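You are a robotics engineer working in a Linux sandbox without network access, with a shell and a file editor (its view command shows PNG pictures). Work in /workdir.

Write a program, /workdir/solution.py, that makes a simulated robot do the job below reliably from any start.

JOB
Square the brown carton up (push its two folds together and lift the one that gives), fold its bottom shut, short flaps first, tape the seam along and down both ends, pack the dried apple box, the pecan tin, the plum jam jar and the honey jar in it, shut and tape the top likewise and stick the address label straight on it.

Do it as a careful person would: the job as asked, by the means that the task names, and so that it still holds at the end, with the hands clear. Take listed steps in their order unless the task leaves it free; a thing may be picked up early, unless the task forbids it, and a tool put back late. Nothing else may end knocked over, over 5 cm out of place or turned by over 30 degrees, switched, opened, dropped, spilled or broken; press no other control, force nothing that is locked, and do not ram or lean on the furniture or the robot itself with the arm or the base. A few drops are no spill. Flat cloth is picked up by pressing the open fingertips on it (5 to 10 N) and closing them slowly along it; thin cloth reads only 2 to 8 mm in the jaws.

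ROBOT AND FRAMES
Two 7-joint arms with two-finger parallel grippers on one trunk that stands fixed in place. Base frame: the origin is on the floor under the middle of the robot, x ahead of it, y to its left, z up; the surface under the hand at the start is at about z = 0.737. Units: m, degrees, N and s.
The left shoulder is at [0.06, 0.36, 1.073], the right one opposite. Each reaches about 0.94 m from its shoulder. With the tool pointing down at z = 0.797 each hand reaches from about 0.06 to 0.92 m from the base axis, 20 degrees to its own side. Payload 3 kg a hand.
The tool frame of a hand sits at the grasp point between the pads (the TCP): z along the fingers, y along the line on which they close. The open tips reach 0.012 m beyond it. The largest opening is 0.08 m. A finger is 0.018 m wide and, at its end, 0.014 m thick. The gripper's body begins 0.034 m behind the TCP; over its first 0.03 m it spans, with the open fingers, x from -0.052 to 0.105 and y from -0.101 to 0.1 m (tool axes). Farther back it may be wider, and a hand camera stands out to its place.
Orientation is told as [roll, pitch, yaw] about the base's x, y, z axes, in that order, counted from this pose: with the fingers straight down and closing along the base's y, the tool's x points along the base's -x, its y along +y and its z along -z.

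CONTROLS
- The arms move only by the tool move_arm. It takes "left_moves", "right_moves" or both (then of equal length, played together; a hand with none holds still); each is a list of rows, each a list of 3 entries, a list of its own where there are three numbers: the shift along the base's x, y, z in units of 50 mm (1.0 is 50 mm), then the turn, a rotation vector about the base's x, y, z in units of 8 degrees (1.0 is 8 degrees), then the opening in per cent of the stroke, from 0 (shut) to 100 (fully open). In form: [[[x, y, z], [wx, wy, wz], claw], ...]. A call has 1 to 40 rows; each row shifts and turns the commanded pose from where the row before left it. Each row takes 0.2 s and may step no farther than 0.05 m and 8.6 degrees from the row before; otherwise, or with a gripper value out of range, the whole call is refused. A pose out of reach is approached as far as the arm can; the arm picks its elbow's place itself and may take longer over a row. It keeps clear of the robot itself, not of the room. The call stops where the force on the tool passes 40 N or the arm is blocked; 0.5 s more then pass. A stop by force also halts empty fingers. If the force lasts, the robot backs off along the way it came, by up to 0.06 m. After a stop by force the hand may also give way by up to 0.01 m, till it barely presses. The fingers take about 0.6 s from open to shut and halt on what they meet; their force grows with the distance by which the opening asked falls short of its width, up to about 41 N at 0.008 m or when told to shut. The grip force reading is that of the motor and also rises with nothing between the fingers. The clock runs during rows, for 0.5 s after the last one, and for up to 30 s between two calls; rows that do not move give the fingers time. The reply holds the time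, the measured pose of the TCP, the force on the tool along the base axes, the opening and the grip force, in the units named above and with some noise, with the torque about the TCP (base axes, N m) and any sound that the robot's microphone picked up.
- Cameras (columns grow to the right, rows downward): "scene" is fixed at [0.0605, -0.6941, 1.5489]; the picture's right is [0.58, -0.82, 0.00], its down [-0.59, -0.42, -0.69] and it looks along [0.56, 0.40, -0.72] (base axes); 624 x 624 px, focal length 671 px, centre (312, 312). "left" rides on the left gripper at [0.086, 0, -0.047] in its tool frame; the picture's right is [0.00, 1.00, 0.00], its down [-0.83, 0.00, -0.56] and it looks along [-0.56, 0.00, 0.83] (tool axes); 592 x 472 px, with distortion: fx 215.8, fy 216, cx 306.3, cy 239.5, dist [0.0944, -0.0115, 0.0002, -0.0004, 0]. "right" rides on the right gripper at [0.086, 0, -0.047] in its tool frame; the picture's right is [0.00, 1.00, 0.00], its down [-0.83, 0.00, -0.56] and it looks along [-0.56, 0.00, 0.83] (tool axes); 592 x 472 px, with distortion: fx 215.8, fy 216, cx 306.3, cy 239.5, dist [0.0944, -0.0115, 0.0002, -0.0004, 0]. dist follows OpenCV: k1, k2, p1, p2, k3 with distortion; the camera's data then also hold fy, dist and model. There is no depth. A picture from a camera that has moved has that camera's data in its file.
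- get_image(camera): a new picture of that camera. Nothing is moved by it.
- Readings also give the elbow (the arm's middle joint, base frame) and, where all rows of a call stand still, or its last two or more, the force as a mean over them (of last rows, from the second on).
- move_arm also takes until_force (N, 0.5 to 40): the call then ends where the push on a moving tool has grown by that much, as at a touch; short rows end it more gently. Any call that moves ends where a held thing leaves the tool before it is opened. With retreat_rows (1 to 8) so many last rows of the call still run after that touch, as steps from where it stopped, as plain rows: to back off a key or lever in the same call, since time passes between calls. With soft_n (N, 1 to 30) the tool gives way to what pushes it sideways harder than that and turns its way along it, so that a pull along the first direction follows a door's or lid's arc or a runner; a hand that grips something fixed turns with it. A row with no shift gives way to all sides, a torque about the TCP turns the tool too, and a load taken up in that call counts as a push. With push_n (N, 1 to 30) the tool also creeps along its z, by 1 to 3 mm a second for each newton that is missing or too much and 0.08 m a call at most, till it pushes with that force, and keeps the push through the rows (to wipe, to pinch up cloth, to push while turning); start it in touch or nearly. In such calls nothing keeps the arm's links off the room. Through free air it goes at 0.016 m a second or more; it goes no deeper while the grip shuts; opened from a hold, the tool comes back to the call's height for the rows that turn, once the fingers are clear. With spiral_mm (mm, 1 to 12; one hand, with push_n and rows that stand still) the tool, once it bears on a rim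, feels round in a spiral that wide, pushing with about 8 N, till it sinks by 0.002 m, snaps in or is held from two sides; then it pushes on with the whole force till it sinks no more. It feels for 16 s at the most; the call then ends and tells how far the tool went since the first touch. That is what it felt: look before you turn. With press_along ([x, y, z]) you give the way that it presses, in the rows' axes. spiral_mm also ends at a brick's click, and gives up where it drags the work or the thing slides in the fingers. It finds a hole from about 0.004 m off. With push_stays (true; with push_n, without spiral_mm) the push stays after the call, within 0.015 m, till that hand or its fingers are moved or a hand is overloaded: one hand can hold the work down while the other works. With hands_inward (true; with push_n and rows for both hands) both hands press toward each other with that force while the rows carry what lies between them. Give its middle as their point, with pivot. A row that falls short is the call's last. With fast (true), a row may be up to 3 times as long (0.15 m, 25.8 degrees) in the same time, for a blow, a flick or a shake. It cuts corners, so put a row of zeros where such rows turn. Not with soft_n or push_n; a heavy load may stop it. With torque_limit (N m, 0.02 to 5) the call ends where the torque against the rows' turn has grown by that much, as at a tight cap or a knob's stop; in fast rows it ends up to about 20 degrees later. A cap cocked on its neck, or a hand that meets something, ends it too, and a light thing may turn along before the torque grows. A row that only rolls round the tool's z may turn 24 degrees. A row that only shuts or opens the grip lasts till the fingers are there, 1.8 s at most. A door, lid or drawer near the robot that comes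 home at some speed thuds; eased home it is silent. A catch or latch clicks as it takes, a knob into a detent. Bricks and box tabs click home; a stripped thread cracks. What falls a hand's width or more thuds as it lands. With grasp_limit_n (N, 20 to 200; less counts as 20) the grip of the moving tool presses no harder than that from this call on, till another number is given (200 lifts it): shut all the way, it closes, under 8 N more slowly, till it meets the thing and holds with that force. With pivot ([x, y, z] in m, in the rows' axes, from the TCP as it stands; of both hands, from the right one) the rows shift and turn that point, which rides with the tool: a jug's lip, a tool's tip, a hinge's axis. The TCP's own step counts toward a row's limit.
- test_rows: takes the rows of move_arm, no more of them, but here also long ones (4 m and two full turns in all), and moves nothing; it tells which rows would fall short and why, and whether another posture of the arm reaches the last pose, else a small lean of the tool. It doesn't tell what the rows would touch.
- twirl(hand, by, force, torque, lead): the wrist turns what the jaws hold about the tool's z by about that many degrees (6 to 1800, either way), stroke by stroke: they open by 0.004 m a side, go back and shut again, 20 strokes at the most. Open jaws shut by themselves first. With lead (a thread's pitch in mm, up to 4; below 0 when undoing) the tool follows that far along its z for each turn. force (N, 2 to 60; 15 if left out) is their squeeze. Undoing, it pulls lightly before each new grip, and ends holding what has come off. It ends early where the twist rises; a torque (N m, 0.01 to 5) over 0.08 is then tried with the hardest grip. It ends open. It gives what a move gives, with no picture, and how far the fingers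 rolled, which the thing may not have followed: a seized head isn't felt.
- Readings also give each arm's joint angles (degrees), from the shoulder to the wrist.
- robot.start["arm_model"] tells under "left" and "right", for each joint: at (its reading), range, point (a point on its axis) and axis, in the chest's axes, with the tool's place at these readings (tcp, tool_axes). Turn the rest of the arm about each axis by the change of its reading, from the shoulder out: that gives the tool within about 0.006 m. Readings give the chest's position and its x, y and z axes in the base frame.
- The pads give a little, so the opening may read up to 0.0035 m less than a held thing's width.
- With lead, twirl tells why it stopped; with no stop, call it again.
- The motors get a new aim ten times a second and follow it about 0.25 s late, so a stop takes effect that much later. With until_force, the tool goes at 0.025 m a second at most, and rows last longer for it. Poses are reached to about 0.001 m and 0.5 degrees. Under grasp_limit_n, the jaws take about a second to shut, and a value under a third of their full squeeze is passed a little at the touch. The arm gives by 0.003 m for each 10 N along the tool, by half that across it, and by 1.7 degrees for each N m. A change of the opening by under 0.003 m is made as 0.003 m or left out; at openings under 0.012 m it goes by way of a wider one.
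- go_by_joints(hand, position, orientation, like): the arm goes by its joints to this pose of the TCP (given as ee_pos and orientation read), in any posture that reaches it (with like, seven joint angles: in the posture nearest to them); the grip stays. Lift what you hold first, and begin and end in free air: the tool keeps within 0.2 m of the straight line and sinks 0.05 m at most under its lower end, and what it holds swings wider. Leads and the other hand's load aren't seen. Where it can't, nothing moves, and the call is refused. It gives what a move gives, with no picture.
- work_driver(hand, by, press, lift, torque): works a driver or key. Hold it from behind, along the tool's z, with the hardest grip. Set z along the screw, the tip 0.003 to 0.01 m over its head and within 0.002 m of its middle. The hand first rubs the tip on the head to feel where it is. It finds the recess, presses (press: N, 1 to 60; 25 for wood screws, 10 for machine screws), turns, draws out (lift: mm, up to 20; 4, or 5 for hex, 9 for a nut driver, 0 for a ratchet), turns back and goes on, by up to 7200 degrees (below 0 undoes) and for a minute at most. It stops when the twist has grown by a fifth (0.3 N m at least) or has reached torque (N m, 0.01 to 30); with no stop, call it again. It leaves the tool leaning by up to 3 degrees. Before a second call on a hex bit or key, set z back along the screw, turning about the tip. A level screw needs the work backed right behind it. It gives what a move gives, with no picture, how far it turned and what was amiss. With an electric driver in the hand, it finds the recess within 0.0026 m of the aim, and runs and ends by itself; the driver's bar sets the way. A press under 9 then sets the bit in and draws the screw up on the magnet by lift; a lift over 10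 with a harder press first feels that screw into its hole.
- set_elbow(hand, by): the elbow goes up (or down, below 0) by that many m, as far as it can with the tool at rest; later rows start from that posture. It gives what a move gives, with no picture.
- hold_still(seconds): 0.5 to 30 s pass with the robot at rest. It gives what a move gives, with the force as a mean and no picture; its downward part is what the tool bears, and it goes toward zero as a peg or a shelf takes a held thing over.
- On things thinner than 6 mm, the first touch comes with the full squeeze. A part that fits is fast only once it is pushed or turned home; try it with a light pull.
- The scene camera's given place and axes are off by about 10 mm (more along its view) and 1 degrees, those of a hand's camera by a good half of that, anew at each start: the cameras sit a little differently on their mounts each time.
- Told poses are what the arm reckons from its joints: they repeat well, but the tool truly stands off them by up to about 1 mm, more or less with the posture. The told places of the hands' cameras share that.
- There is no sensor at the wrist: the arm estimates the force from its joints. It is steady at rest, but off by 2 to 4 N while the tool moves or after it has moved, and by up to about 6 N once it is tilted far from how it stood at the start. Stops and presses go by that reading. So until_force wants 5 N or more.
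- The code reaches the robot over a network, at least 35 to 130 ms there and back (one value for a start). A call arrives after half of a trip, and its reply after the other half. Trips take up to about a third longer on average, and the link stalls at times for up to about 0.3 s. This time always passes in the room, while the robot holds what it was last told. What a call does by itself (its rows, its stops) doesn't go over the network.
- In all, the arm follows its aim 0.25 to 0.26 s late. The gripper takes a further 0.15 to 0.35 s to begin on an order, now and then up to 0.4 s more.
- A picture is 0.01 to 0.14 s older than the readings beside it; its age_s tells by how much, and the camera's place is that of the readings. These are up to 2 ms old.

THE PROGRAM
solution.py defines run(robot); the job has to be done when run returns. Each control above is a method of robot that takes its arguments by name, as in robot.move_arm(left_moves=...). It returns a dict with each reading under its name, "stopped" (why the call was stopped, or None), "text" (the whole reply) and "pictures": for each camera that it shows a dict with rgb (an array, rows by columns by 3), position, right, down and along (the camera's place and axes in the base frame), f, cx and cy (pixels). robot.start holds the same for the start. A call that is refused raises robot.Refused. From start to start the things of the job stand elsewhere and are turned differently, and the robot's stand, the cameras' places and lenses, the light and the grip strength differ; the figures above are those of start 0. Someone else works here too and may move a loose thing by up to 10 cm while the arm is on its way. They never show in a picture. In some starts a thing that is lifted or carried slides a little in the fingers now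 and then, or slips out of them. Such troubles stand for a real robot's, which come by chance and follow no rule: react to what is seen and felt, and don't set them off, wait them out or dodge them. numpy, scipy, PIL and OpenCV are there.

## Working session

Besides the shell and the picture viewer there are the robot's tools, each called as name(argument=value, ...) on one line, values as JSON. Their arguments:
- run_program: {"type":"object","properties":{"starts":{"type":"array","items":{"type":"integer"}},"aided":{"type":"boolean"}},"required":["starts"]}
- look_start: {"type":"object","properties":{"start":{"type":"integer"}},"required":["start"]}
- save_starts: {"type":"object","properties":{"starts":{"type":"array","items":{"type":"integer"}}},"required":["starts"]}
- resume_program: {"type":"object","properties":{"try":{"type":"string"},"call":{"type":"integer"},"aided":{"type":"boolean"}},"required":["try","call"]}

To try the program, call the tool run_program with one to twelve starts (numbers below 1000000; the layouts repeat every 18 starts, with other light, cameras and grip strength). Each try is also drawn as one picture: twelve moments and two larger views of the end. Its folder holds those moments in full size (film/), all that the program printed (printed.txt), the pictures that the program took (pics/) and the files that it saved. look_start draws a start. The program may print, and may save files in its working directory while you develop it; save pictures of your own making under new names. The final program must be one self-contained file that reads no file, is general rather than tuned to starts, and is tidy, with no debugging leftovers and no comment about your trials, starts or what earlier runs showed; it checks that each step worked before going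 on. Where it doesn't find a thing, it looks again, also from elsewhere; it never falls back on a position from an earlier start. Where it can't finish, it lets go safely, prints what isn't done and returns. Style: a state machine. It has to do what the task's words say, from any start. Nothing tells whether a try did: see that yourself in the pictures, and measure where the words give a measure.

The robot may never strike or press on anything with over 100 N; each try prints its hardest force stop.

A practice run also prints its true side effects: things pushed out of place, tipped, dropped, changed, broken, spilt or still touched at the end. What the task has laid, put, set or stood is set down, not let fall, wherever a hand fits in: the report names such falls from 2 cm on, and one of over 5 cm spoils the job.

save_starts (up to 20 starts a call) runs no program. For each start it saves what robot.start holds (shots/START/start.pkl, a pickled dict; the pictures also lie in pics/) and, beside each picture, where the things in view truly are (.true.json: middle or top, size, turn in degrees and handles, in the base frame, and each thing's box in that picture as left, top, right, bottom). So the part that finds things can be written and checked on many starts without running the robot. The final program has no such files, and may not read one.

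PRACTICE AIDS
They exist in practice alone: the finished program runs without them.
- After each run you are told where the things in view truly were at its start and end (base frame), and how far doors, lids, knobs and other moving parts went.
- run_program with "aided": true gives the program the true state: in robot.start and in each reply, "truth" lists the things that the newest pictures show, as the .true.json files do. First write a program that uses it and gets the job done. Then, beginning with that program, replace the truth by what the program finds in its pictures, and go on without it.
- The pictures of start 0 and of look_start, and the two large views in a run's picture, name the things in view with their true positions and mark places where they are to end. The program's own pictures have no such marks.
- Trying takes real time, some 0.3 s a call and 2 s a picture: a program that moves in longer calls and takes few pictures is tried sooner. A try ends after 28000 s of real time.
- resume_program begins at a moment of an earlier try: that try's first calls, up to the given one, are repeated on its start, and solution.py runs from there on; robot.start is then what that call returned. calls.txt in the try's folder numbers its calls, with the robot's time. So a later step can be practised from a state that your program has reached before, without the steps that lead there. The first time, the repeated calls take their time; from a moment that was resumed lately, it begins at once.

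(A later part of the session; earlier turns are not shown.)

```bash
cd /workdir && cat src/d_things.py src/e_poses.py src/f_plan.py
```

```text
# --------------------------------------------------------------------------- the things

class Shape:
    """One way that a thing can rest: its solid, the blocks that bound it and the colours on and round it."""

    def __init__(self, solid, probes, turns, inner, outer="table", bounds=None):
        self.solid, self.probes, self.turns = solid, probes, turns
        self.inner, self.outer, self.bounds = inner, outer, bounds or solid
        self.size = np.ptp(corners_of(solid), axis=0)

    def find(self, views, table, places):
        """The best match among the places (x, y, 0) on a table of that height."""
        first = scores(views, self.probes[:2], places, table)
        poses = (places[np.argsort(-first)[:500], None] + grid([0], [0], self.turns)).reshape(-1, 3)
        score, matches = scores(views, self.probes, poses, table), []
        while len(matches) < 4 and score.max() >= (0.45 if matches else 0):
            guess = poses[score.argmax()]
            pose, edges = fit(views, lambda p: placed(self.solid, p, table), guess, (0.01, 0.01, 8),
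                              self.inner, self.outer)
            colours = scores(views, self.probes, pose[None], table)[0]
            matches.append(Found(self, pose, table, 0.6 * colours + 0.4 * edges))
            score[np.linalg.norm((poses - guess)[:, :2], axis=1) < 0.05] = 0
        return max(matches, key=lambda match: match.trust)


class Frame:
    """A level frame on the table."""

    def __init__(self, pose, table):
        self.pose, self.yaw = vec(*pose[:3]), pose[2]
        self.origin, self.axes = vec(pose[0], pose[1], table), rot(Z, pose[2])

    def at(self, x, y, z):
        return self.origin + self.axes @ vec(x, y, z)

    def moved(self, along):
        return Frame([*self.at(along, 0, 0)[:2], self.yaw], self.origin[2])

    def __call__(self, *poses):
        """These tool poses, given in this frame, in the base frame."""
        return [(self.origin + self.axes @ place, self.axes @ axes) for place, axes in poses]

    def local(self, points):
        return (points - self.origin) @ self.axes


class Found(Frame):
    """Where a thing was seen, and how far the pictures bear that out (0 to 1)."""

    def __init__(self, shape, pose, table, trust):
        super().__init__(pose, table)
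        self.shape, self.trust = shape, trust
        self.blocks = placed(shape.bounds, pose, table)


def box_shape(length, width, height, colour):
    probes = [(frame(length - 0.012, width - 0.008, height - 0.004), colour, 0.4),
              (grid(span(0, 0.04, 0.01), (-0.01, 0.01), [height / 2]), colour + " white", 0.3),
              (frame(length + 0.04, width + 0.04, height / 2), "not " + colour, 0.3)]
    bounds = [block(length + 0.005, width + 0.005, height)]
    return Shape([block(length, width, height)], probes, range(0, 180, 10), "not table card", bounds=bounds)


def jar_shape(lid):
    probes = [(np.vstack([circle(0.008, JAR_HEIGHT), circle(0.016, JAR_HEIGHT)]), lid, 0.5),
              (circle(0.02, JAR_HEIGHT / 2), "not table", 0.2),
              (circle(0.042, JAR_HEIGHT), "not white " + lid, 0.3)]
    bounds = [drum(JAR_RADIUS + 0.004, JAR_HEIGHT)]
    return Shape([drum(JAR_RADIUS, JAR_HEIGHT)], probes, [0], "not table", bounds=bounds)


def gun_shape():
    """The origin is the middle of the roll; x points to the nose."""
    handle = block(0.127, 0.021, 0.027, -0.1255, -0.027, 0.016)
    probes = [(circle(0.02, 0.057), "red", 0.3), (circle(0.047, 0.056), "orange", 0.3),
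              (grid(span(-0.13, 0.05, 0.01), [-0.027], [0.04]), "red", 0.4)]
    bounds = [drum(0.058, 0.058), handle, block(0.08, 0.06, 0.058, 0.08, -0.045)]
    return Shape([drum(0.054, 0.049, z=0.006), handle], probes, range(0, 360, 4), "orange red", bounds=bounds)


def label_shape():
    """The label on its feeder; x points from its free end into the feeder."""
    probes = [(frame(0.104, 0.068, FEEDER_HEIGHT), "white", 0.5),
              (frame(0.14, 0.1, FEEDER_HEIGHT), "table dark card", 0.5)]
    return Shape([block(0.115, 0.077, 0.001, z=FEEDER_HEIGHT)], probes, range(-72, 73, 6), "white", "table dark card",
                 [block(0.142, 0.12, FEEDER_HEIGHT + 0.003, 0.014)])


def laid_label_shape():
    probes = [(frame(0.104, 0.068, 0), "white", 0.5), (frame(0.14, 0.1, 0), "not white", 0.5)]
    return Shape([block(0.115, 0.077, 0.001)], probes, range(-90, 90, 6), "white", "not white")


def leaflet_shape():
    """The origin is the middle of its lower edge; x points to where it leans."""
    up = vec(sin(28), 0, cos(28))
    across = span(0, 0.2, 0.025)
    probes = [(grid([0], (-0.02, 0, 0.02), [0]) + up * 0.015, "white", 0.05),
              (grid([-0.015], (-0.02, 0, 0.02), [0]), "table card", 0.05),
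              (np.vstack([grid([0], across, [0]) + up * rise for rise in (0.015, 0.04)]), "white", 0.4),
              (grid([-0.015], across, [0]), "table card", 0.3),
              (grid([0.01], (-0.25, -0.235, 0.235, 0.25), [0]), "not white", 0.2)]
    board, with_stand = (slab(-Y * 0.211, Y * 0.422, up * 0.3, np.cross(Y, up) * depth) for depth in (0.003, 0.17))
    return Shape([board], probes, range(-45, 46, 3), "white", bounds=[with_stand])


JAR_RADIUS, JAR_HEIGHT, FEEDER_HEIGHT = 0.0255, 0.057, 0.075
APPLES, PECANS, JAM, HONEY = GOODS = ("dried apple box", "pecan tin", "plum jam jar", "honey jar")
CARTON, GUN, LABEL, LEAFLET = "carton", "tape gun", "address label", "leaflet"
SHAPES = {
    APPLES: [box_shape(0.105, 0.052, 0.034, "green")],
    PECANS: [box_shape(0.09, 0.054, 0.03, "blue")],
    JAM: [jar_shape("pink")],
    HONEY: [jar_shape("cream")],
    GUN: [gun_shape()],
    LABEL: [label_shape()],
    LEAFLET: [leaflet_shape()],
}
LAID_LABEL = laid_label_shape()


def table_outline(views, table, inside):
    """The corners of the table top that holds the point inside."""
    xs, ys = span(0.75, 0.6, 0.01), span(-0.15, 1.0, 0.01)
    cells = grid(xs, ys, [table])
    votes = np.zeros(len(cells))
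    for view in views:
        say = 2.0 * view.mask("table") - view.mask("not table white card")
        votes += view.lookup(say, view.project(cells))
    top = (votes > 0) | (np.linalg.norm(cells[:, :2] - inside[:2], axis=1) < 0.12)
    top = cv2.morphologyEx(top.reshape(len(xs), -1).astype(np.uint8), cv2.MORPH_OPEN, np.ones((3, 3)))
    _, parts = cv2.connectedComponents(cv2.dilate(top, np.ones((7, 7))))
    main = (top > 0) & (parts == np.bincount(parts[top > 0]).argmax())
    points = cells[main.ravel()]
    fits = [(np.percentile((points @ rot(Z, yaw))[:, :2], (0.5, 99.5), axis=0), yaw) for yaw in range(-45, 45)]
    (low, high), yaw = min(fits, key=lambda f: np.prod(f[0][1] - f[0][0]))
    return placed([block(*(high - low), 1.0, *(high + low) / 2, -0.5)], (0, 0, yaw), table)[0]


# --------------------------------------------------------------------------- tool poses
# A pose is (place, axes). These are given in the carton's frame: the origin is on the
# table under its middle and x runs along its seam (to the right while it lies, else ahead).

TIP, HALF_FINGER, FINGER_OUT = 0.012, 0.009, 0.047
HALF_LENGTH, HALF_WIDTH = LENGTH / 2 + BOARD, WIDTH / 2 + BOARD
TUBE = 0.271
BOTTOM_HINGE, TOP_HINGE = 0.187, 0.103
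STOP_AT, SQUARE_SHIFT = -0.212, 0.08
SQUARED_AT = STOP_AT + SQUARE_SHIFT + LENGTH / 2
GUN_GRASP = (vec(-0.088, -0.027, 0.029), tool(-Z, -X))
ROLLER, ROLLER_RADIUS = vec(0.1055, -0.06, 0.029), 0.012


def raised(pose, height):
    return pose[0] + Z * height, pose[1]


def backed(pose, way):
    return pose[0] - pose[1][:, 2] * way, pose[1]


def by_tips(point, axes):
    return point - axes[:, 2] * TIP, axes


def fold_stop(lean, shift, shear=0, rise=0.0):
    """The left fingers as a stop at the fold that stays on the table, or some way up the wall that rises from it."""
    axes = tool(leaning(X, lean), -X)
    point = vec(STOP_AT + shift, 0, 0.0025 + 0.016 * sin(lean) + 0.002 * (shear > 10))
    if rise:
        point = vec(STOP_AT + shift, 0, BOARD) + rot(Y, -shear) @ vec(rise, 0, BOARD)
    return by_tips(point + axes[:, 0] * HALF_FINGER, axes)


def fold_lift(shear, squeeze, lean, shift=0.0):
    """The right fingers against the fold that rises."""
    axes = tool(leaning(X, lean), X)
    fold = vec(STOP_AT + LENGTH + shift, 0, BOARD) + (WIDTH - squeeze) * vec(cos(shear), 0, sin(shear))
    proud = BOARD * max(sin(shear - lean), sin(lean))
    return fold + axes @ vec(HALF_FINGER + proud, 0, -0.003), axes


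def clamp(hand, point, camera, half):
    """The pads against a wall from the side, pointing a little down where both can still touch."""
    inward, lean = -SIDE[hand] * Y, -12 * camera[2]
    axes = tool(inward * cos(lean) + camera * sin(lean), camera)
    return by_tips(point - inward * (half + HALF_FINGER * abs(sin(lean))), axes)


def stand_clamp(hand, turned, lift=0.0, gap=0.0):
    """The lying tube held by its short walls and turned until its near end is up."""
    spin = rot(Y, turned)
    middle = Z * (TUBE / 2 * sin(turned) + HALF_WIDTH * cos(turned) + lift)
    pose = clamp(hand, middle + spin @ vec(-0.01, 0, 0.058), spin @ -X, HALF_LENGTH + gap)
    return Frame((0, 0, 90), 0)(pose)[0]


def flip_clamp(hand, turned, lift=0.0, gap=0.0):
    """The carton held by its long walls and turned end over end."""
    spin = rot(Y, turned)
    middle = Z * (HALF_LENGTH * sin(turned) + 0.094 * abs(cos(turned)) + lift)
    return clamp(hand, middle + spin @ (Z * 0.011), spin @ -Z, HALF_WIDTH + gap)


def short_pair(hand, angle, radius):
    """The inner finger of an open hand on a short flap of the bottom."""
    out = -SIDE[hand] * X
    axes = tool(leaning(-out, 5), -Y)
    point = out * (0.122 - radius * sin(angle) + 0.007 * np.clip(3 * cos(angle), -1, 1))
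    point = point + vec(0, 0.026, BOTTOM_HINGE - 0.002 + radius * cos(angle))
    return by_tips(point + axes[:, 1] * np.sign(axes[:, 1] @ out) * FINGER_OUT, axes)


def flap_pinch(side, hinge, camera):
    return vec(0, side * 0.087, hinge + 0.074), tool(-Z, camera)


def long_push(hand, hinge, angle, radius, lean=55):
    """The fingertips on the outside of the long flap on the hand's own side."""
    out = SIDE[hand] * Y
    axes, face = tool(leaning(-out, lean), Z), out * cos(angle) + Z * sin(angle)
    point = out * (0.087 - radius * sin(angle)) + Z * (hinge + radius * cos(angle))
    return by_tips(point + face * (BOARD / 2 + HALF_FINGER * abs(face @ axes[:, 0])), axes)


def flap_brace(angle, rise=0.0):
    """The left hand round the top's left flap, which is bent out by that angle."""
    bend = rot(X, -angle)
    return vec(0.025, 0.087, TOP_HINGE) + bend @ Z * (0.073 + rise), bend @ tool(leaning(X, 10), -X)


def splay_push(angle, radius, lean=5):
    """The right fingertips on the inside of the top's right flap."""
    axes, face = tool(leaning(Y, lean), -Y), Y * cos(angle) - Z * sin(angle)
    point = vec(0, radius * sin(angle) - WIDTH / 2, LONG_WALL + radius * cos(angle))
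    return by_tips(point + face * HALF_FINGER * abs(face @ axes[:, 0]), axes)


def short_push(end, angle, radius, lean=0):
    """The right fingers on a short flap of the top: first as a ramp on its edge, then with their tips."""
    axes, face = tool(leaning(end * X, lean), -X), end * X * cos(angle) + Z * sin(angle)
    point = vec(end * (0.12 - radius * sin(angle)), -0.026, 0.095 + radius * cos(angle)) + face * BOARD
    out = -end * axes[:, 0]
    if angle <= lean:
        return point + out * HALF_FINGER, axes
    return point + out * 0.008 * np.clip(3 * (face @ out), -1, 1) - axes[:, 2] * 0.011, axes


def short_hold(gap):
    """One right finger on the tip of each short flap."""
    return by_tips(vec(0, -0.025, TOP_HINGE - BOARD + gap), tool(-Z, -Y))


def seam_hold(top, gap):
    """One left finger on each long flap."""
    return vec(-0.05, 0, top + 0.016 + gap), rot(Z, -35) @ tool(leaning(X, 15), -X)


def edge_hold(top, gap):
    """The left fingers on the top, over its left wall."""
    return vec(0, 0.07, top + 0.014 + gap), tool(leaning(-Y, 55), Z)


def gun_pose(x, z, slope, grasp=GUN_GRASP):
    """The right hand with the roller over the seam at (x, z) and the handle rising at that slope."""
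    ahead = vec(cos(slope), 0, -sin(slope))
    gun = np.array([ahead, np.cross(-Y, ahead), -Y]).T
    return vec(x, 0, z) + gun @ (grasp[0] - ROLLER), gun @ grasp[1]


def rolling(x, z, facing, slope, grasp=GUN_GRASP):
    """The roller on the point (x, z) of a face, aimed deep enough to press it with about 7 N."""
    lever = 0.196 * sin(facing + slope - 170)
    off = ROLLER_RADIUS - max(0.0038, 0.002 + 0.208 * lever ** 2)
    return gun_pose(x + off * cos(facing), z + off * sin(facing), slope, grasp)


def box_grasp(height, turn, lean=0, offset=0.006):
    camera = heading(turn)
    return Z * height - camera * offset, tool(leaning(-camera, lean), camera)


def box_slot(end, along, height, lean=0):
    """The right hand across the open carton, with its camera to the left."""
    return vec(end * along, -0.027, height), rot(Y, lean) @ tool(-Z, Y)


def jar_slot(side, lean, height):
    return vec(0, side * (0.028 + 0.0008 * lean), height), tool(leaning(side * Y, lean), -side * Y)


def label_pinch(along, height, camera):
    """In the label's frame: the fingers over and under its free end."""
    return vec(along - 0.054, 0, FEEDER_HEIGHT + height), tool(leaning(X, 57), camera)


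def label_lay(along, height, lean, camera):
    return vec(along, 0.043, TOP_HINGE + BOARD / 2 + height), tool(leaning(X, lean), camera)


# --------------------------------------------------------------------------- room and reach

SHOULDER = {hand: vec(0.06, 0.36 * SIDE[hand], 1.073) for hand in HANDS}
PALM = np.vstack([
    grid((-0.03, 0, 0.03), span(0, 0.1, 0.025), (-0.036, -0.07, -0.1)),
    grid((-0.052, 0.055, 0.08, 0.105), (-0.024, 0, 0.024), (-0.035, -0.07)),
    grid((-0.088, -0.06), (-0.03, 0, 0.03), (-0.11, -0.135, -0.16)),
    *(circle(0.046, z) for z in (-0.11, -0.15)),
    *(circle(0.06, z) for z in (-0.18, -0.22, -0.26)),
])


def hand_points(pose, claw=100):
    """Points on the hand and the wrist."""
    half = 0.0004 * claw
    fingers = [grid((-HALF_FINGER, HALF_FINGER), (-half - thick, -half, half, half + thick), [z])
               for z, thick in ((TIP, 0.014), (-0.012, 0.018), (-0.03, 0.026))]
    return np.vstack([PALM, *fingers]) @ pose[1].T + pose[0]


def solid_points(solid):
    """Points along the edges of a solid."""
    points = []
    for part in solid:
        for ends in (np.roll(part, 1, 1), part[::-1]):
            for a, b in zip(part.reshape(-1, 3), ends.reshape(-1, 3)):
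                points.append(np.linspace(a, b, 1 + int(norm(b - a) / 0.025), endpoint=False))
    return np.vstack(points)


def in_tool(points, grasp):
    return (points - grasp[0]) @ grasp[1]


def distance(points, part):
    """How far the points lie outside a block or a drum, at least; below 0 inside it."""
    edges = np.array([part[0, 1], part[0, -1], part[1, 0]]) - part[0, 0]
    size, offsets = np.linalg.norm(edges, axis=1), points - part.mean((0, 1))
    a, b, c = np.moveaxis(np.abs(offsets @ (edges.T / size)) - size / 2, -1, 0)
    if len(part[0]) > 4:
        a = b = np.linalg.norm(np.cross(offsets, unit(edges[2])), axis=-1) - norm(part[0, 0] - part[0].mean(0))
    return np.maximum(np.maximum(a, b), c)


def twist(axes):
    """How far the tool is turned about its fingers, apart from its lean."""
    turn = axes @ DOWN
    return np.degrees(np.arctan2(turn[..., 1, 0] - turn[..., 0, 1], turn[..., 0, 0] + turn[..., 1, 1]))


def wrist_angle(hand, place, axes):
    """About what the last joint reads in this pose."""
    arm = place - SHOULDER[hand]
    ahead = np.degrees(np.arctan2(arm[..., 1], arm[..., 0]))
    aside = axes[..., 1, 2] * cos(ahead) - axes[..., 0, 2] * sin(ahead)
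    return wrap(SIDE[hand] * (twist(axes) - ahead + 85 * aside) + 45) - 45


def reach(hand, place, axes):
    """By how much the arm could stretch farther."""
    arm = place - 0.207 * axes[..., 2] - SHOULDER[hand]
    along = (arm * axes[..., 2]).sum(-1)
    return 0.71 - np.hypot(along, np.sqrt((arm ** 2).sum(-1) - along ** 2) - 0.088)


def ease(hand, place, axes):
    """How far the arm is from being stretched out, folded up or at the end of its last joint."""
    unfolded = np.linalg.norm(place - 0.207 * axes[..., 2] - SHOULDER[hand], axis=-1) - 0.252
    turn_left = 164 - np.abs(wrist_angle(hand, place, axes) + 45)
    return np.minimum(np.minimum(reach(hand, place, axes), unfolded), 0.002 * turn_left)


def blend(hand, start, goal):
    """Poses on the way from start to goal, with the wrist turning the way that it can go."""
    turn = SIDE[hand] * (wrist_angle(hand, *goal) - wrist_angle(hand, *start))
    turn += wrap(twist(goal[1]) - twist(start[1]) - turn)
    ends = [np.r_[place, rotvec(axes @ DOWN @ rot(Z, -twist(axes))), twist(start[1]) + extra]
            for (place, axes), extra in ((start, 0), (goal, turn))]
    count = 2 + int(max(norm(goal[0] - start[0]) / 0.038, norm((ends[1] - ends[0])[3:]) / 7))
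    return [(v[:3], matrix(v[3:6]) @ rot(Z, v[6]) @ DOWN) for v in np.linspace(*ends, count)]


def within_reach(hand, pose, height):
    """The pose lifted to at least that height and drawn in as far as the arm needs."""
    place, axes = pose
    if place[2] >= height:
        return pose
    place = vec(place[0], place[1], height)
    while reach(hand, place, axes) < 0.012:
        place = place + 0.005 * unit((SHOULDER[hand] - place) * (1, 1, 0))
    return place, axes


def viewpoint(hand, target, away, yaw, tilt):
    """A pose from which the hand's camera looks at target, as near to that yaw and tilt as it can."""
    ahead = bearing(target - SHOULDER[hand])
    for share in np.linspace(0, 1, 11):
        level, slant = heading(yaw + share * wrap(ahead - yaw)), tilt + share * max(0, 55 - tilt)
        along, down = leaning(level, slant), leaning(level, slant + 90)
        axes = np.array([np.cross(down, along), down, along]).T @ CAMERA_AXES.T
        place = target - along * away - axes @ CAMERA_AT
        if ease(hand, place, axes) > 0.02:
            break
    return place, axes


class Sweep:
    """The room that a stage of the work needs round the carton, and the poses that it must reach."""

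    def __init__(self, poses, points, feet):
        self.poses, self.feet = poses, feet
        points = np.vstack([points] + [hand_points(pose) for hand in poses for pose in poses[hand]])
        points = points[np.argsort(points[:, 2])]
        _, lowest = np.unique(np.round(points[:, :2] / 0.015), axis=0, return_index=True)
        self.points = points[lowest][points[lowest, 2] < 0.3]


def squaring_sweep():
    squared = Frame((SQUARED_AT, 0, 0), 0)
    poses = {"left": [fold_stop(3, 0), fold_stop(10, 0.06), fold_stop(23, 0.07), fold_stop(46, 0.04, 112, 0.06)],
             "right": [fold_lift(2, -0.015, 15), fold_lift(50, 0, 35, 0.06), fold_lift(135, 0, 35, SQUARE_SHIFT)]}
    for hand in HANDS:
        poses[hand] += squared(stand_clamp(hand, 0, 0, 0.012), stand_clamp(hand, 90, 0, 0.03),
                               short_pair(hand, -10, 0.12), short_pair(hand, 90, 0.05))
    tubes = [placed(lying_carton(shear), (SQUARED_AT + WIDTH / 2 * cos(shear), 0, 0), 0) for shear in (60, 135)]
    points = solid_points(lying_carton(2) + tubes[0] + tubes[1] + [drum(0.153, 0, SQUARED_AT)])
    feet = np.vstack([grid((-0.205, 0.12), (-0.05, 0.05), [0]), corners_of([block(0.25, 0.18, 0, SQUARED_AT)])])
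    return Sweep(poses, points, feet)


def closing_sweep():
    poses = {hand: [] for hand in HANDS}
    points = [solid_points(resting(carton(90, (90,) * 4, (-85, 0, 0, 0))) + [block(0.31, 0.18, 0.1, z=0.05)])]
    for hinge in (BOTTOM_HINGE, TOP_HINGE):
        poses["left"] += [seam_hold(hinge, 0.06), edge_hold(hinge, 0)]
        for stage in ((0.15, hinge - 0.05, 105), (0.15, hinge + 0.06, 100), (-0.136, hinge - 0.045, 33),
                      (-0.143, hinge, 35), (-0.155, hinge - 0.04, 45)):
            place, axes = gun_pose(*stage)
            poses["right"].append((place, axes))
            points.append(in_tool(solid_points(SHAPES[GUN][0].solid), GUN_GRASP) @ axes.T + place)
    for hand in HANDS:
        poses[hand] += [flip_clamp(hand, turned, 0, 0.012) for turned in (0, 180)]
        poses[hand] += [flip_clamp(hand, turned, 0.05) for turned in (45, 90, 135)]
        poses[hand] += [long_push(hand, BOTTOM_HINGE, 95, 0.04)]
    poses["left"] += [flap_brace(0, 0.04), long_push("left", TOP_HINGE, -25, 0.08, 88)]
    poses["right"] += [long_push("right", TOP_HINGE, -75, 0.1, 75), box_slot(1, 0.02, 0.24), box_slot(-1, 0.03, 0.03),
                       short_push(-1, -10, 0.085, 45), short_push(1, -10, 0.085, 45)]
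    return Sweep(poses, np.vstack(points), corners_of([block(0.25, 0.18, 0)]))


class Room:
    """The table and what stands on it."""

    def __init__(self, table, top):
        self.table, self.top, self.things = table, top, {}

    def places(self, step, border=0.0):
        """Places (x, y, 0) all over the part of the table that the arms may get to."""
        places = grid(span(0.62, 0.38, step), span(-0.2, 0.75, step), [0])
        return places[distance(places + Z * self.table, self.top) < -border]

    def clearance(self, points, names):
        """The least distance of a set of points (or of each of many) from the named things."""
        gaps = [distance(points, part).min(-1) for name in names for part in self.things[name].blocks]
        return np.min(gaps + [np.ones(points.shape[:-2])], axis=0)

    def others(self, *names):
        return [name for name in self.things if name not in names]

    def margins(self, sweep, spots):
        """For each spot: the room and reach to spare for the sweep, and how many goods are in its way."""
        origins, turns = spots * (1, 1, 0) + Z * self.table, np.array([rot(Z, yaw) for yaw in spots[:, 2]])
        spare = -distance(origins[:, None] + sweep.feet @ turns.swapaxes(1, 2), self.top).max(1)
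        for hand, poses in sweep.poses.items():
            for place, axes in poses:
                spare = np.minimum(spare, ease(hand, origins + turns @ place, turns @ axes))
        in_way = np.zeros(len(spots))
        for batch in np.array_split(np.flatnonzero(spare > min(0, spare.max()) - 0.02), 20):
            points = origins[batch, None] + sweep.points @ turns[batch].swapaxes(1, 2)
            spare[batch] = np.minimum(spare[batch], self.clearance(points, (GUN, LABEL, LEAFLET)))
            in_way[batch] = sum(self.clearance(points, [name]) < 0.01 for name in GOODS if name in self.things)
        return spare, in_way
```

```bash
cd /workdir && sed -n 316,378p src/i_job.py; cat src/z_dev.py; cat tools/l.sh tools/sum.sh tools/sq.sh tools/build.sh
```

```text
        self.both(long_push, [(hinge, *stage) for stage in stages], step=0.015)

    def fold_bottom_long(self):
        self.approach(claw=100, **{hand: long_push(hand, BOTTOM_HINGE, -25, 0.12) for hand in HANDS})
        for angle in (-10, 10, 20, 30, 40):
            self.push_long_flaps(BOTTOM_HINGE, [(angle, 0.07)])
        self.push_long_flaps(BOTTOM_HINGE, [(50, 0.055), (65, 0.04), (80, 0.04), (90, 0.04)])
        self.set_long_flaps(BOTTOM_HINGE, 0.04)
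        return "tape_bottom"

    def set_long_flaps(self, hinge, radius):
        """Hold the long flaps shut for a while, so that they spring back less."""
        self.push_long_flaps(hinge, [(94, radius)])
        self.arms.wait(10)
        self.push_long_flaps(hinge, [(80, radius), (60, radius), (40, radius), (0, 0.08), (-25, 0.12)])

    def tape_bottom(self):
        return self.tape(BOTTOM_HINGE + BOARD / 2, lambda right, left: bottom_up(right, left, 88),
                         "fold_bottom_long", "tape_bottom", "flip")

    # ---- taping

    def tape(self, top, model, before, again, after):
        """Tape a seam unless it is taped; returns the state that follows."""
        guesses = [(53, 53), (90, 90)] if self.carton.shape.size[2] > top + 0.02 else [(90, 90), (53, 53)]
        flaps = min(self.see_carton(model, guesses, (6, 6)))
        if flaps < 35:
            return before
        taped, lost = flaps > 75 and self.tape_is_on(top), GUN not in self.room.things
        gun = self.locate(GUN, self.look(self.room.things.get(GUN, self.gun_place).origin, 0.4, right=(0, 15)))
        if taped and not lost and norm((gun.pose - self.gun_place.pose)[:2]) + abs(wrap(gun.yaw - self.gun_place.yaw)) / 600 < 0.025:
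            return after
        self.take(GUN, "right", lambda found: GUN_GRASP)
        if not taped:
            self.approach(right=gun_pose(0.16, top + 0.1, 100))
            grasp = self.see_held_gun()
            try:
                self.lay_tape(top, grasp)
            finally:
                self.withdraw_gun(top)
            self.note_carton(model(90, 90), self.carton.pose)
            self.park("left")
        self.put("right", self.gun_place.pose)
        return again

    def see_held_gun(self):
        """The grasp as the left camera shows it: the gun may have slid or pivoted between the pads."""
        place, axes = self.arms.pose("right")
        _, found, _ = self.held["right"]

        def grasp(x):
            return GUN_GRASP[0] + vec(x[0], 0, x[1]), rot(Y, x[2]) @ GUN_GRASP[1]

        views = self.look(place - 0.13 * axes[:, 0], 0.3, left=(self.carton.yaw - 90, 70))
        best, edges = fit(views, lambda x: [in_tool(part, grasp(x)) @ axes.T + place for part in found.shape.solid],
                          np.zeros(3), (0.01, 0.005, 5), "orange red", "not orange red", (20, 10, 5, 3))
        log('   held gun', best * (1000, 1000, 1), '%.2f' % edges, 'true', held_truth(place, axes))  #DEV
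        self.held["right"] = GUN, found, grasp(best)
        if edges < 0.25 or norm(best / (0.02, 0.01, 6)) > 1:
            raise Trouble("the tape gun has slid in the fingers")
        return self.held["right"][2]

    def lay_tape(self, top, grasp):


# ======================================================================= DEV ONLY
import pickle, base64, time, traceback, sys, zlib
np.set_printoptions(precision=1, suppress=True, linewidth=200)
TR = {}; FRESH = {}; NC = [0]; SHOTS = []
def log(*a):
    with open('log.txt', 'a') as f: print(*a, file=f)
def _f(v, k=1, d=0): return ','.join('%.*f' % (d, x * k) for x in v)
def _angles():
    return ' '.join(''.join(w[0] for w in n.split()[2:]) + '%d' % t['now'] for n, t in sorted(FRESH.items()) if 'now' in t and 'carton' in n and abs(t['now']) >= 2 and abs(t['now'] - 90) > 1 and 'back wall' not in n and 'right wall' not in n)
def _carton():
    t = FRESH.get('brown carton')
    return 'c%s y%.0f t%d' % (_f(t['centre'], 1000), t['yaw'], t['tilt']) if t else ''
def _take(r):
    tr = r.get('truth') or []
    if isinstance(tr, dict): tr = tr['things']
    FRESH.clear(); FRESH.update({t['name']: t for t in tr}); TR.update(FRESH)
def _where():
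    f = sys._getframe(2); out = []
    while f:
        if isinstance(f.f_locals.get('self'), Worker) and f.f_code.co_name not in ('go', 'both', 'run', 'wrapped', 'push_long_flaps', 'roll', 'push', 'pinch'): out.append(f.f_code.co_name)
        f = f.f_back
    return out[0] if out and out[0] != 'travel' else '>' + (out[1] if len(out) > 1 else '')
_call = Arms.call
def call(self, control, **k):
    NC[0] += 1
    try: r = _call(self, control, **k)
    except Trouble as e: log('#%d REFUSED' % NC[0], str(e)[:200]); raise
    _take(r)
    if control == 'get_image':
        h = k['camera']; p = dict(r['pictures'][h]); p['rgb'] = cv2.imencode('.png', np.asarray(p['rgb']))[1]
        with open('shots.pkl', 'ab') as f: pickle.dump(dict(n=NC[0], hand=h, pic=p, pose=self.pose(h), w=self.opening(h), T=dict(FRESH), tag=_where(), state=STATE[0]), f)
        log('#%d pic' % NC[0], h); return r
    hs = [h for h in HANDS if h + '_moves' in k or k.get('hand') == h or control == 'hold_still']
    s = ' | '.join('%s %s F%s w%.0f' % (h[0].upper(), _f(r[h + '_ee_pos'], 1000), _f(r[h + '_force']), r[h + '_grip_width'] * 1000) + (' M%s' % _f(r[h + '_moment'], 1, 1) if norm(r[h + '_moment']) > .45 else '') + (' e%.0f' % (1000 * norm(self.aim[h][0] - self.pose(h)[0])) if control == 'move_arm' and len(k[h + '_moves']) < 40 and norm(self.aim[h][0] - self.pose(h)[0]) > .003 else '') for h in hs)
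    extra = ' '.join(l for l in r['text'].split('\n') if not l.startswith(('left_', 'right_', 'chest', 't:')) and 'joints allow' not in l and ' so far' not in l)
    log('#%d' % NC[0], _where(), s, _angles(), _carton(), ('!! ' + extra[:230]) if extra.strip() else '')
    if 'reach' in extra: log('    joints', *[_f(r[h + '_joint angles']) for h in hs])
    return r
Arms.call = call
def true_pose(name):
    t = FRESH.get({GUN: 'red tape gun'}.get(name, name)) or TR.get({GUN: 'red tape gun'}.get(name, name))
    if not t: return None
    p = vec(*t['centre'][:2], t['yaw'] + (90 if name in (LABEL, LEAFLET) else 0))
    p[:2] += (rot(Z, p[2]) @ {GUN: vec(.036, .0095, 0), LEAFLET: vec(-.091, 0, 0)}.get(name, 0 * X))[:2]
    return p
def held_truth(place, axes):
    t = FRESH.get('red tape gun')
    return t and (GUN_GRASP[1] @ ((vec(*t['centre']) - place) @ axes) + GUN_GRASP[0]) * 1000 - (-36, -9.5, 29)
_match = Worker.match
def match(self, name, *a, **k):
    m = _match(self, name, *a, **k); p = true_pose(name)
    log('   see', name, _f(m.pose, 1, 3), 'trust %.2f' % m.trust, 'shape%d' % SHAPES[name].index(m.shape), '' if p is None else 'err %s %.1f' % (_f(m.pose[:2] - p[:2], 1000), 0 if 'jar' in name else wrap(m.yaw - p[2], 180)))
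    return m
Worker.match = match
_see = Worker.see_carton
def see_carton(self, *a, **k):
    r = _see(self, *a, **k); c = self.carton; s = ''
    for a, b in (('brown carton left wall', 'brown carton right wall'), ('brown carton', 'brown carton back wall')):
        if a in FRESH and b in FRESH: s = 'err %s' % _f(c.pose[:2] - (vec(*FRESH[a]['centre']) + FRESH[b]['centre'])[:2] / 2, 1000)
    if 'brown carton' in FRESH: s += ' yaw %.1f' % wrap(c.yaw - FRESH['brown carton']['yaw'], 180)
    log('   see carton', _f(c.pose, 1, 3), r, 'trust %.2f' % c.trust, s, '|', _angles()); return r
Worker.see_carton = see_carton
STATE = ['']
def dump(job):
    d = {k: v for k, v in job.__dict__.items() if k not in ('arms', 'room', 'squaring', 'closing', 'held', 'reserved')}
    d['gun_place'] = job.gun_place and job.gun_place.pose
    d['cams'] = {h: c.__dict__ for h, c in job.arms.cameras.items()}; d['claw'] = job.arms.claw
    d['room'] = job.room.table, job.room.top, {n: (f.pose, f.shape.solid if n == CARTON else SHAPES[n].index(f.shape)) for n, f in job.room.things.items()}
    return base64.b64encode(zlib.compress(pickle.dumps(d))).decode()
def load(job, text):
    d = pickle.loads(zlib.decompress(base64.b64decode(text)))
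    for h, c in d.pop('cams').items(): job.arms.cameras[h].__dict__.update(c)
    job.arms.claw = d.pop('claw'); z, top, things = d.pop('room'); job.room = Room(z, top)
    for n, (p, s) in things.items():
        if n == CARTON: job.note_carton(s, p)
        else: job.room.things[n] = Found(SHAPES[n][s], p, z, 1)
    d['gun_place'] = Frame(things[GUN][0] if d['gun_place'] is None else d['gun_place'], z) if GUN in things or d['gun_place'] is not None else None
    d.pop('visits'); job.__dict__.update(d)
def _wrap(name):
    inner = getattr(Job, name)
    def wrapped(self):
        STATE[0] = name
        log('== %s @%d t%.0f real%.0f' % (name, NC[0], self.arms.reading['t'], time.time() - T0))
        with open('states.txt', 'a') as f: print(NC[0], name, dump(self), file=f)
        if name == STOP: raise SystemExit
        try: return inner(self)
        except Trouble as e:
            log('TROUBLE', name, e); NT[0] += 1
            if NT[0] > MAXT: raise SystemExit
            raise
    setattr(Job, name, wrapped)
for _n in Job.STEPS: _wrap(_n)
_feel = Job.feel_table
def feel(self):
    z = self.room.table; _feel(self); t = TR.get('red tape gun') or TR.get('pecan tin')
    if t: log('   table seen %.1f felt %.1f' % tuple(1000 * (v - t['foot_top_z'][0]) for v in (z, self.room.table)))
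Job.feel_table = feel
T0 = time.time(); NT = [0]; STOP = None; RESUME = None; MAXT = 2
def run(robot):
    _take(robot.start); job = Job(robot)
    try:
        if RESUME: NC[0] = RESUME[0]; load(job, RESUME[2]); job.run(RESUME[1])
        else: job.run()
    except SystemExit: pass
    except Exception: log('CRASH', traceback.format_exc())
    log('END', STATE[0], 't%.0f real%.0f' % (job.arms.reading['t'], time.time() - T0))
#!/bin/bash
# l.sh run start [from-state] [to-state]  : compact log
f=/workdir/runs/$1_start$2/log.txt
awk -v a="== $3" -v b="== ${4:-ZZZ}" 'index($0,a)==1{p=1} index($0,b)==1{exit} p' $f | grep -v -E '^#[0-9]+ (pic|>look|>park|park|lift|release|>take|>put) ' | sed -E 's/ (lw|rw|bw)8[0-9]//g; s/ t90//; s/ w80//g' | cut -c1-${W:-260}
#!/bin/bash
# sum.sh run : troubles and ends per start
for d in /workdir/runs/$1_start*; do echo "## ${d##*_}: $(grep -E '^END' $d/log.txt)"; grep -B1 -E '^(TROUBLE|CRASH)' $d/log.txt | grep -v '^--' | sed -E 's/ \(the readings.*//; s/; the commanded.*//' | cut -c1-${W:-200}; done
#!/bin/bash
awk '/== square/{p=1} /== stand/{exit} p' /workdir/runs/$1_start$2/log.txt | grep -v -E '^#[0-9]+ (pic|>look|>park|park|back_off|fold|>open_tube|lift) ' | sed -E 's/ w40//g; s/ y-[0-9]+//; s/_tube//' | cut -c1-170 | grep -v -E '^#.* lw([2-9]|[2-5][0-9]) '
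#!/bin/bash
# build.sh final | build.sh dev [STOP=state] [MAXT=n] [from=rundir:state[:k]]
cd /workdir; cat src/[a-y]_*.py | grep -v '#DEV' > solution.py
[ "$1" = final ] && exit
cat src/[a-y]_*.py > solution.py
cat src/z_dev.py >> solution.py; shift
for a in "$@"; do case $a in
 STOP=*) echo "STOP='${a#STOP=}'" >> solution.py;;
 MAXT=*) echo $a >> solution.py;;
 +*) cat ${a#+} >> solution.py;;
 from=*) IFS=: read d s k <<< "${a#from=}"; l=$(grep " $s " runs/$d/states.txt | sed -n "${k:-1}p"); set -- $l; echo "RESUME=($1,'$2','$3')" >> solution.py; echo resume $d call $1;;
esac; done
python3 -c "import ast;ast.parse(open('solution.py').read())"
```

```bash
cd /workdir && cat src/c_vision.py; cat tools/st.py
```

```text
# --------------------------------------------------------------------------- pictures

CAMERA_AT = vec(0.086, 0, -0.047)
CAMERA_AXES = rot(Y, -34.1) @ rot(Z, 90)
TABLE_HUE, CARD_HUE = vec(-0.25, 0.07), vec(0.19, -0.51)


def hues(rgb):
    """Log red/green and log blue/green: the colour without its brightness."""
    level = np.log(rgb + 4.0)
    return level[..., ::2] - level[..., 1:2]


class Camera:
    """What is learnt about one hand camera: its mount's error and its colour cast."""

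    def __init__(self):
        self.mount = np.zeros(6)
        self.gain = np.ones(3, np.float32)
        self.table_hue = None

    def balance(self, rgb, valid):
        """Take the colour cast from a picture that is mostly table and card."""
        hue = hues(cv2.blur(rgb, (5, 5)))[valid & (rgb.mean(2) > 70)]
        found = []
        for usual in (TABLE_HUE, CARD_HUE):
            near = hue[np.linalg.norm(hue - usual, axis=1) < 0.28]
            if len(near) < 500:
                raise Trouble("the table and the carton are not in view")
            count, a, b = np.histogram2d(*near.T, bins=28)
            i, j = np.unravel_index(cv2.GaussianBlur(count, (0, 0), 1).argmax(), count.shape)
            found.append(np.median(near[np.linalg.norm(near - (a[i], b[j]), axis=1) < 0.08], 0))
        cast = (found[0] - TABLE_HUE + found[1] - CARD_HUE) / 2
        self.gain = np.exp(-np.float32([cast[0], 0, cast[1]]))
        self.table_hue = found[0] - cast


class View:
    """One undistorted picture of a hand camera, sorted into colours."""

    def __init__(self, camera, picture, hand_pose, opening):
        self.camera = camera
        self.told_place = np.array(picture["position"], float)
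        told = np.array([picture[k] for k in ("right", "down", "along")], float).T
        self.told_axes = Rotation.from_matrix(told).as_matrix()
        self.focal = vec(picture["f"], picture.get("fy", picture["f"]))
        self.centre = vec(picture["cx"], picture["cy"])
        lens = np.array([[self.focal[0], 0, self.centre[0]], [0, self.focal[1], self.centre[1]], [0, 0, 1]])
        raw = np.asarray(picture["rgb"], np.float32)
        self.size = raw.shape[1::-1]
        maps = cv2.initUndistortRectifyMap(lens, vec(*picture.get("dist", [0] * 5)), None, lens, self.size, cv2.CV_32F)
        rgb = np.clip(cv2.remap(raw, *maps, cv2.INTER_CUBIC), 0, 255)
        framed = cv2.erode(cv2.remap(np.ones(raw.shape[:2], np.uint8), *maps, cv2.INTER_NEAREST), np.ones((5, 5)))
        self.valid = (framed > 0) & ~self.cover(self.fingers(hand_pose, opening))
        if camera.table_hue is None:
            camera.balance(rgb, self.valid)
        self.rgb = rgb * camera.gain
        self.colours = self.sort_colours()

    @staticmethod
    def fingers(hand_pose, opening):
        place, axes = hand_pose
        parts = []
        for s in (1, -1):
            rings = [[(x, s * (opening / 2 + y), z) for x in (-0.016, 0.016) for y in (-0.006, thick)]
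                     for z, thick in ((0.019, 0.021), (-0.05, 0.04))]
            parts.append(np.array(rings) @ axes.T + place)
        return parts

    def sort_colours(self):
        sharp, soft = (cv2.GaussianBlur(self.rgb, (0, 0), blur) for blur in (0.8, 2.5))
        off_table, off_card = (np.linalg.norm(hues(sharp) - h, axis=2) for h in (self.camera.table_hue, CARD_HUE))
        plain = self.valid & ((off_table < 0.06) | (off_card < 0.1))
        level = np.percentile(sharp.mean(2)[plain], 70) if plain.sum() > 2000 else 135.0

        def polar(rgb):
            a, b = np.moveaxis(hues(rgb), 2, 0)
            return np.degrees(np.arctan2(b, a)), np.hypot(a, b), rgb.mean(2) / level

        def tinted(image, first, last, weakest, darkest):
            return ((image[0] - first) % 360 < last - first) & (image[1] > weakest) & (image[2] > darkest)

        sharp, soft = polar(sharp), polar(soft)
        _, strength, light = sharp
        white = (strength < np.minimum(0.2, 1.5 * off_table)) & (light > min(1.2, 205 / level))
        cream = tinted(soft, -112, -62, 0.12, min(1.25, 200 / level))
        colours = {
            "table": (off_table < 0.15) & (light > 0.3) & (light < 1.5) & ~white,
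            "card": tinted(sharp, -88, -52, 0.28, 0.15) & (strength < 0.85),
            "orange": tinted(sharp, -92, -50, 0.76, 0.15),
            "red": tinted(sharp, -35, 25, 0.5, 0.3),
            "green": tinted(sharp, -158, -112, 0.3, 0.2),
            "blue": tinted(sharp, 112, 156, 0.4, 0.15) & (off_table > 0.2),
            "pink": tinted(soft, -45, 25, 0.1, 0.9) & (soft[1] < 0.6),
            "cream": cream,
            "white": white,
            "dark": light < 0.55,
        }
        return {name: mask & self.valid for name, mask in colours.items()}

    def mask(self, names):
        """Pixels of any of the named colours; 'not' before them gives all others."""
        words = names.split()
        hit = np.any([self.colours[w] for w in words if w != "not"], axis=0)
        return self.valid & ~hit if words[0] == "not" else hit

    def pose(self):
        mount = self.camera.mount
        return self.told_place + self.told_axes @ mount[:3], self.told_axes @ matrix(mount[3:])

    def project(self, points):
        place, axes = self.pose()
        local = (points - place) @ axes
        return local[..., :2] / np.maximum(local[..., 2:], 0.01) * self.focal + self.centre

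    def ground(self, pixels, height):
        """Where the rays through these pixels meet the level at that height."""
        place, axes = self.pose()
        flat = (np.asarray(pixels, float) - self.centre) / self.focal
        rays = np.concatenate([flat, np.ones_like(flat[..., :1])], -1) @ axes.T
        return place + rays * (height - place[2]) / np.minimum(rays[..., 2:], -0.05)

    def cover(self, solid):
        """The pixels that the solid would cover."""
        image = np.zeros(self.size[::-1], np.uint8)
        for part in solid:
            corners = np.round(16 * self.project(part.reshape(-1, 3))).astype(np.int32)
            cv2.fillConvexPoly(image, cv2.convexHull(corners), 1, shift=4)
        return image > 0

    def lookup(self, image, pixels):
        """The image's values at these pixels, zero outside it."""
        x, y = np.moveaxis(np.rint(pixels).astype(np.int32), -1, 0)
        inside = (x >= 0) & (y >= 0) & (x < self.size[0]) & (y < self.size[1])
        return image[y * inside, x * inside] * inside


# --------------------------------------------------------------------------- model fitting

def corners_of(solid):
    return np.concatenate([part.reshape(-1, 3) for part in solid])


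def outline(view, solid, spacing=5.0):
    """Points of the solid's outline: (corner, corner, share) each, their pixels and outward normals."""
    first, second, start = [], [], 0
    for part in solid:
        k = part.shape[1]
        ring = np.arange(k) + start
        first += [ring, ring + k, ring]
        second += [np.roll(ring, -1), np.roll(ring, -1) + k, ring + k]
        start += 2 * k
    first, second = np.concatenate(first), np.concatenate(second)
    corners = corners_of(solid)
    flat = view.project(corners)
    run = flat[second] - flat[first]
    length = np.linalg.norm(run, axis=1)
    count = np.clip(np.round(length / spacing), 0, 60).astype(int)
    edge = np.repeat(np.arange(len(count)), count)
    share = ((np.arange(len(edge)) - np.repeat(np.cumsum(count) - count, count) + 0.5) / count[edge])[:, None]
    pixels = view.project(corners[first[edge]] * (1 - share) + corners[second[edge]] * share)
    normals = run[edge, ::-1] * (1, -1) / length[edge, None]
    free = np.ones((2, len(edge)), bool)
    probes = np.array([pixels + 0.05 * normals, pixels - 0.05 * normals])
    for part in solid:
        hull = cv2.convexHull(view.project(part.reshape(-1, 3)).astype(np.float32))[:, 0].astype(float)
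        inward = (np.roll(hull, -1, 0) - hull)[:, ::-1] * (-1, 1)
        free &= ~(probes @ inward.T > (hull * inward).sum(1)).all(2)
    normals *= np.where(free[0], 1, -1)[:, None]
    cover = view.cover(solid)
    keep = (free[0] ^ free[1]) & view.lookup(view.valid & ~cover, pixels + 4 * normals)
    keep &= view.lookup(view.valid & cover, pixels - 4 * normals)
    return (first[edge][keep], second[edge][keep], share[keep]), pixels[keep], normals[keep]


def find_edges(view, pixels, normals, inner, outer, reach):
    """How far along each normal the inner colours give way to the outer ones (nan: nowhere)."""
    if not len(pixels):
        return np.zeros(0)
    steps = np.arange(-reach - 5, reach + 6)
    lines = pixels[:, None] + steps[None, :, None] * normals[:, None]
    is_in, is_out = (view.lookup(view.mask(names), lines).astype(float) for names in (inner, outer))
    at = np.arange(5, len(steps) - 5)
    score = sum(is_in[:, at - k] for k in range(1, 5)) * sum(is_out[:, at + k] for k in range(1, 5)) / 16
    best = (score - 0.2 * (steps[at] / reach) ** 2).argmax(1)
    rows = np.arange(len(pixels))
    near = lines[rows[:, None], best[:, None] + np.arange(1, 10)].astype(np.float32)
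    profile = cv2.remap(view.rgb, near[..., 0], near[..., 1], cv2.INTER_LINEAR)
    inside, outside = profile[:, :2].mean(1), profile[:, -2:].mean(1)
    grey = outside / (np.linalg.norm(outside, axis=1, keepdims=True) + 1e-6)
    change = inside - outside
    change -= 0.85 * grey * (change * grey).sum(1, keepdims=True)
    drop = np.maximum(-np.diff((profile * change[:, None]).sum(2)), 0) ** 2
    fine = (drop * (np.arange(8) - 3.5)).sum(1) / (drop.sum(1) + 1e-6)
    return np.where(score[rows, best] >= 0.5, steps[at][best] + fine, np.nan)


def fit(views, model, guess, slack, inner, outer="table", reaches=(10, 5, 3)):
    """Adjust the numbers of a model, each within about its slack, to the outlines in the views.

    Returns them and the share of the outline that was found where the model has it.
    """
    guess, slack = np.array(guess, float), np.array(slack, float)
    shift = np.zeros(len(guess))
    for reach in reaches:
        solid = model(guess + shift * slack)
        marks, total = [], 0
        for view in views:
            (i, j, share), pixels, normals = outline(view, solid)
            offset = find_edges(view, pixels, normals, inner, outer, reach)
            ok = np.isfinite(offset)
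            total += len(ok)
            marks.append((view, i[ok], j[ok], share[ok], normals[ok], (pixels * normals).sum(1)[ok] + offset[ok]))

        def misses(s):
            corners = corners_of(model(guess + s * slack))
            return np.concatenate([(v.project(corners[i] * (1 - t) + corners[j] * t) * n).sum(1) - seen
                                   for v, i, j, t, n, seen in marks])

        here = misses(shift)
        slope = np.array([(misses(shift + 0.01 * e) - here) / 0.01 for e in np.eye(len(shift))]).T
        for scale in np.geomspace(reach / 2, max(0.6, reach / 6), 6):
            weighted = slope.T / (1 + (here / scale) ** 2)
            shift -= np.linalg.solve(weighted @ slope + 2 * np.eye(len(shift)), weighted @ here + 2 * shift)
            here = misses(shift)
    fit.debug = here  #DEV
    return guess + shift * slack, (np.abs(here) < 1.5).sum() / max(total, 20)


def scores(views, probes, poses, height):
    """How well each pose (x, y, yaw) puts the probes (points, colours, weight) on their colours."""
    total = np.zeros(len(poses))
    c, s = cos(poses[:, 2:]), sin(poses[:, 2:])
    for points, names, weight in probes:
        x, y, z = np.asarray(points, float).reshape(-1, 3).T
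        world = np.stack([poses[:, :1] + c * x - s * y, poses[:, 1:2] + s * x + c * y, height + z + 0 * c], -1)
        hits = seen = 0
        for view in views:
            code = view.lookup(view.valid + view.mask(names).astype(np.uint8), view.project(world))
            hits, seen = hits + (code > 1).sum(1), seen + (code > 0).sum(1)
        total += weight * hits / np.maximum(seen, 0.7 * len(x))
    return total


def grid(*axes):
    return np.stack(np.meshgrid(*axes, indexing="ij"), -1).reshape(-1, len(axes)).astype(float)


def span(middle, half, step):
    return middle + np.arange(-round(half / step), round(half / step) + 1) * step


def search(views, probes, poses, height):
    score = scores(views, probes, poses, height)
    return poses[score.argmax()], score.max()


def frame(length, width, z, count=5):
    """Points round a rectangle."""
    along, across = np.linspace(-1, 1, count) * 0.8, (-1, 1)
    return np.vstack([grid(along, across, [0]), grid(across, along, [0])]) * (length / 2, width / 2, 0) + Z * z


def circle(radius, z):
    return drum(radius, 0, z=z)[0, ::2]

"""offline access to a dev run: job(run,state,k), shots(run), view(job,shot), plan(job, extra point sets)"""
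import glob,pickle,os,sys
_src=''.join(open(f).read() for f in sorted(glob.glob('/workdir/src/[a-z]_*.py')))
open('/tmp/all.py','w').write(_src)
exec(compile(_src,'/tmp/all.py','exec'))
def log(*a): print(*a)
class _R:
    start=pickle.load(open('/workdir/shots/0/start.pkl','rb')); Refused=KeyError
def job(run,state=None,k=-1):
    L=[l.split() for l in open('/workdir/runs/%s/states.txt'%run)]
    L=[l for l in L if state in (None,l[1])]
    j=Job(_R()); load(j,L[k][2]); return j
def shots(run):
    out={}
    with open('/workdir/runs/%s/shots.pkl'%run,'rb') as f:
        while True:
            try: s=pickle.load(f)
            except EOFError: return out
            s['pic']['rgb']=cv2.imdecode(s['pic']['rgb'],1); out[s['n']]=s
def view(j,s):
    FRESH.clear(); FRESH.update(s['T']); TR.update(s['T'])
    return View(j.arms.cameras[s['hand']],s['pic'],s['pose'],s['w'])
def draw(v,solids=(),pts=None,masks=None):
    im=np.ascontiguousarray(np.clip(v.rgb,0,255).astype(np.uint8))
    if masks: im[v.mask(masks)]=(255,0,255)
    for so in solids:
        for part in so:
            P=np.round(v.project(part)*16).astype(np.int32)
            for r in P: cv2.polylines(im,[r],True,(0,255,0),1,cv2.LINE_AA,4)
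            if part.shape[1]==4:
                for a,b in zip(*P): cv2.line(im,tuple(map(int,a)),tuple(map(int,b)),(0,255,0),1,cv2.LINE_AA,4)
    if pts is not None:
        for p in v.project(pts): cv2.circle(im,(int(p[0]),int(p[1])),1,(255,0,0),-1)
    return im
def sheet(ims,cols=3,scale=1.0,out='/workdir/view/m.png'):
    h,w=max(i.shape[0] for i in ims),max(i.shape[1] for i in ims)
    ims=[np.pad(i,((0,h-i.shape[0]),(0,w-i.shape[1]),(0,0))) for i in ims]
    ims+= [ims[0]*0]*(-len(ims)%cols)
    m=np.vstack([np.hstack(ims[i:i+cols]) for i in range(0,len(ims),cols)])
    cv2.imwrite(out,cv2.resize(m,None,fx=scale,fy=scale,interpolation=cv2.INTER_AREA if scale<1 else cv2.INTER_CUBIC)[...,::-1])
def plan(j,*sets):
    im=np.full((450,700,3),255,np.uint8)
    px=lambda p:np.stack([250-p[...,1]*500,(1.15-p[...,0])*500],-1).astype(np.int32)
    cv2.polylines(im,[px(j.room.top[0])],True,(0,0,0))
    for s,c in zip(sets,((255,0,0),(0,160,0),(0,0,255))):
        for p,q in zip(px(s),s):
            if q[2]-j.room.table<.08: cv2.circle(im,tuple(map(int,p)),1,c,-1)
    for n,f in j.room.things.items():
        for b in f.blocks: cv2.polylines(im,[cv2.convexHull(px(b.reshape(-1,3)))],True,(0,0,0))
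        cv2.putText(im,n[:5],tuple(map(int,px(f.origin))),0,.4,(0,0,0))
    return im
def dump(job): return ''
```

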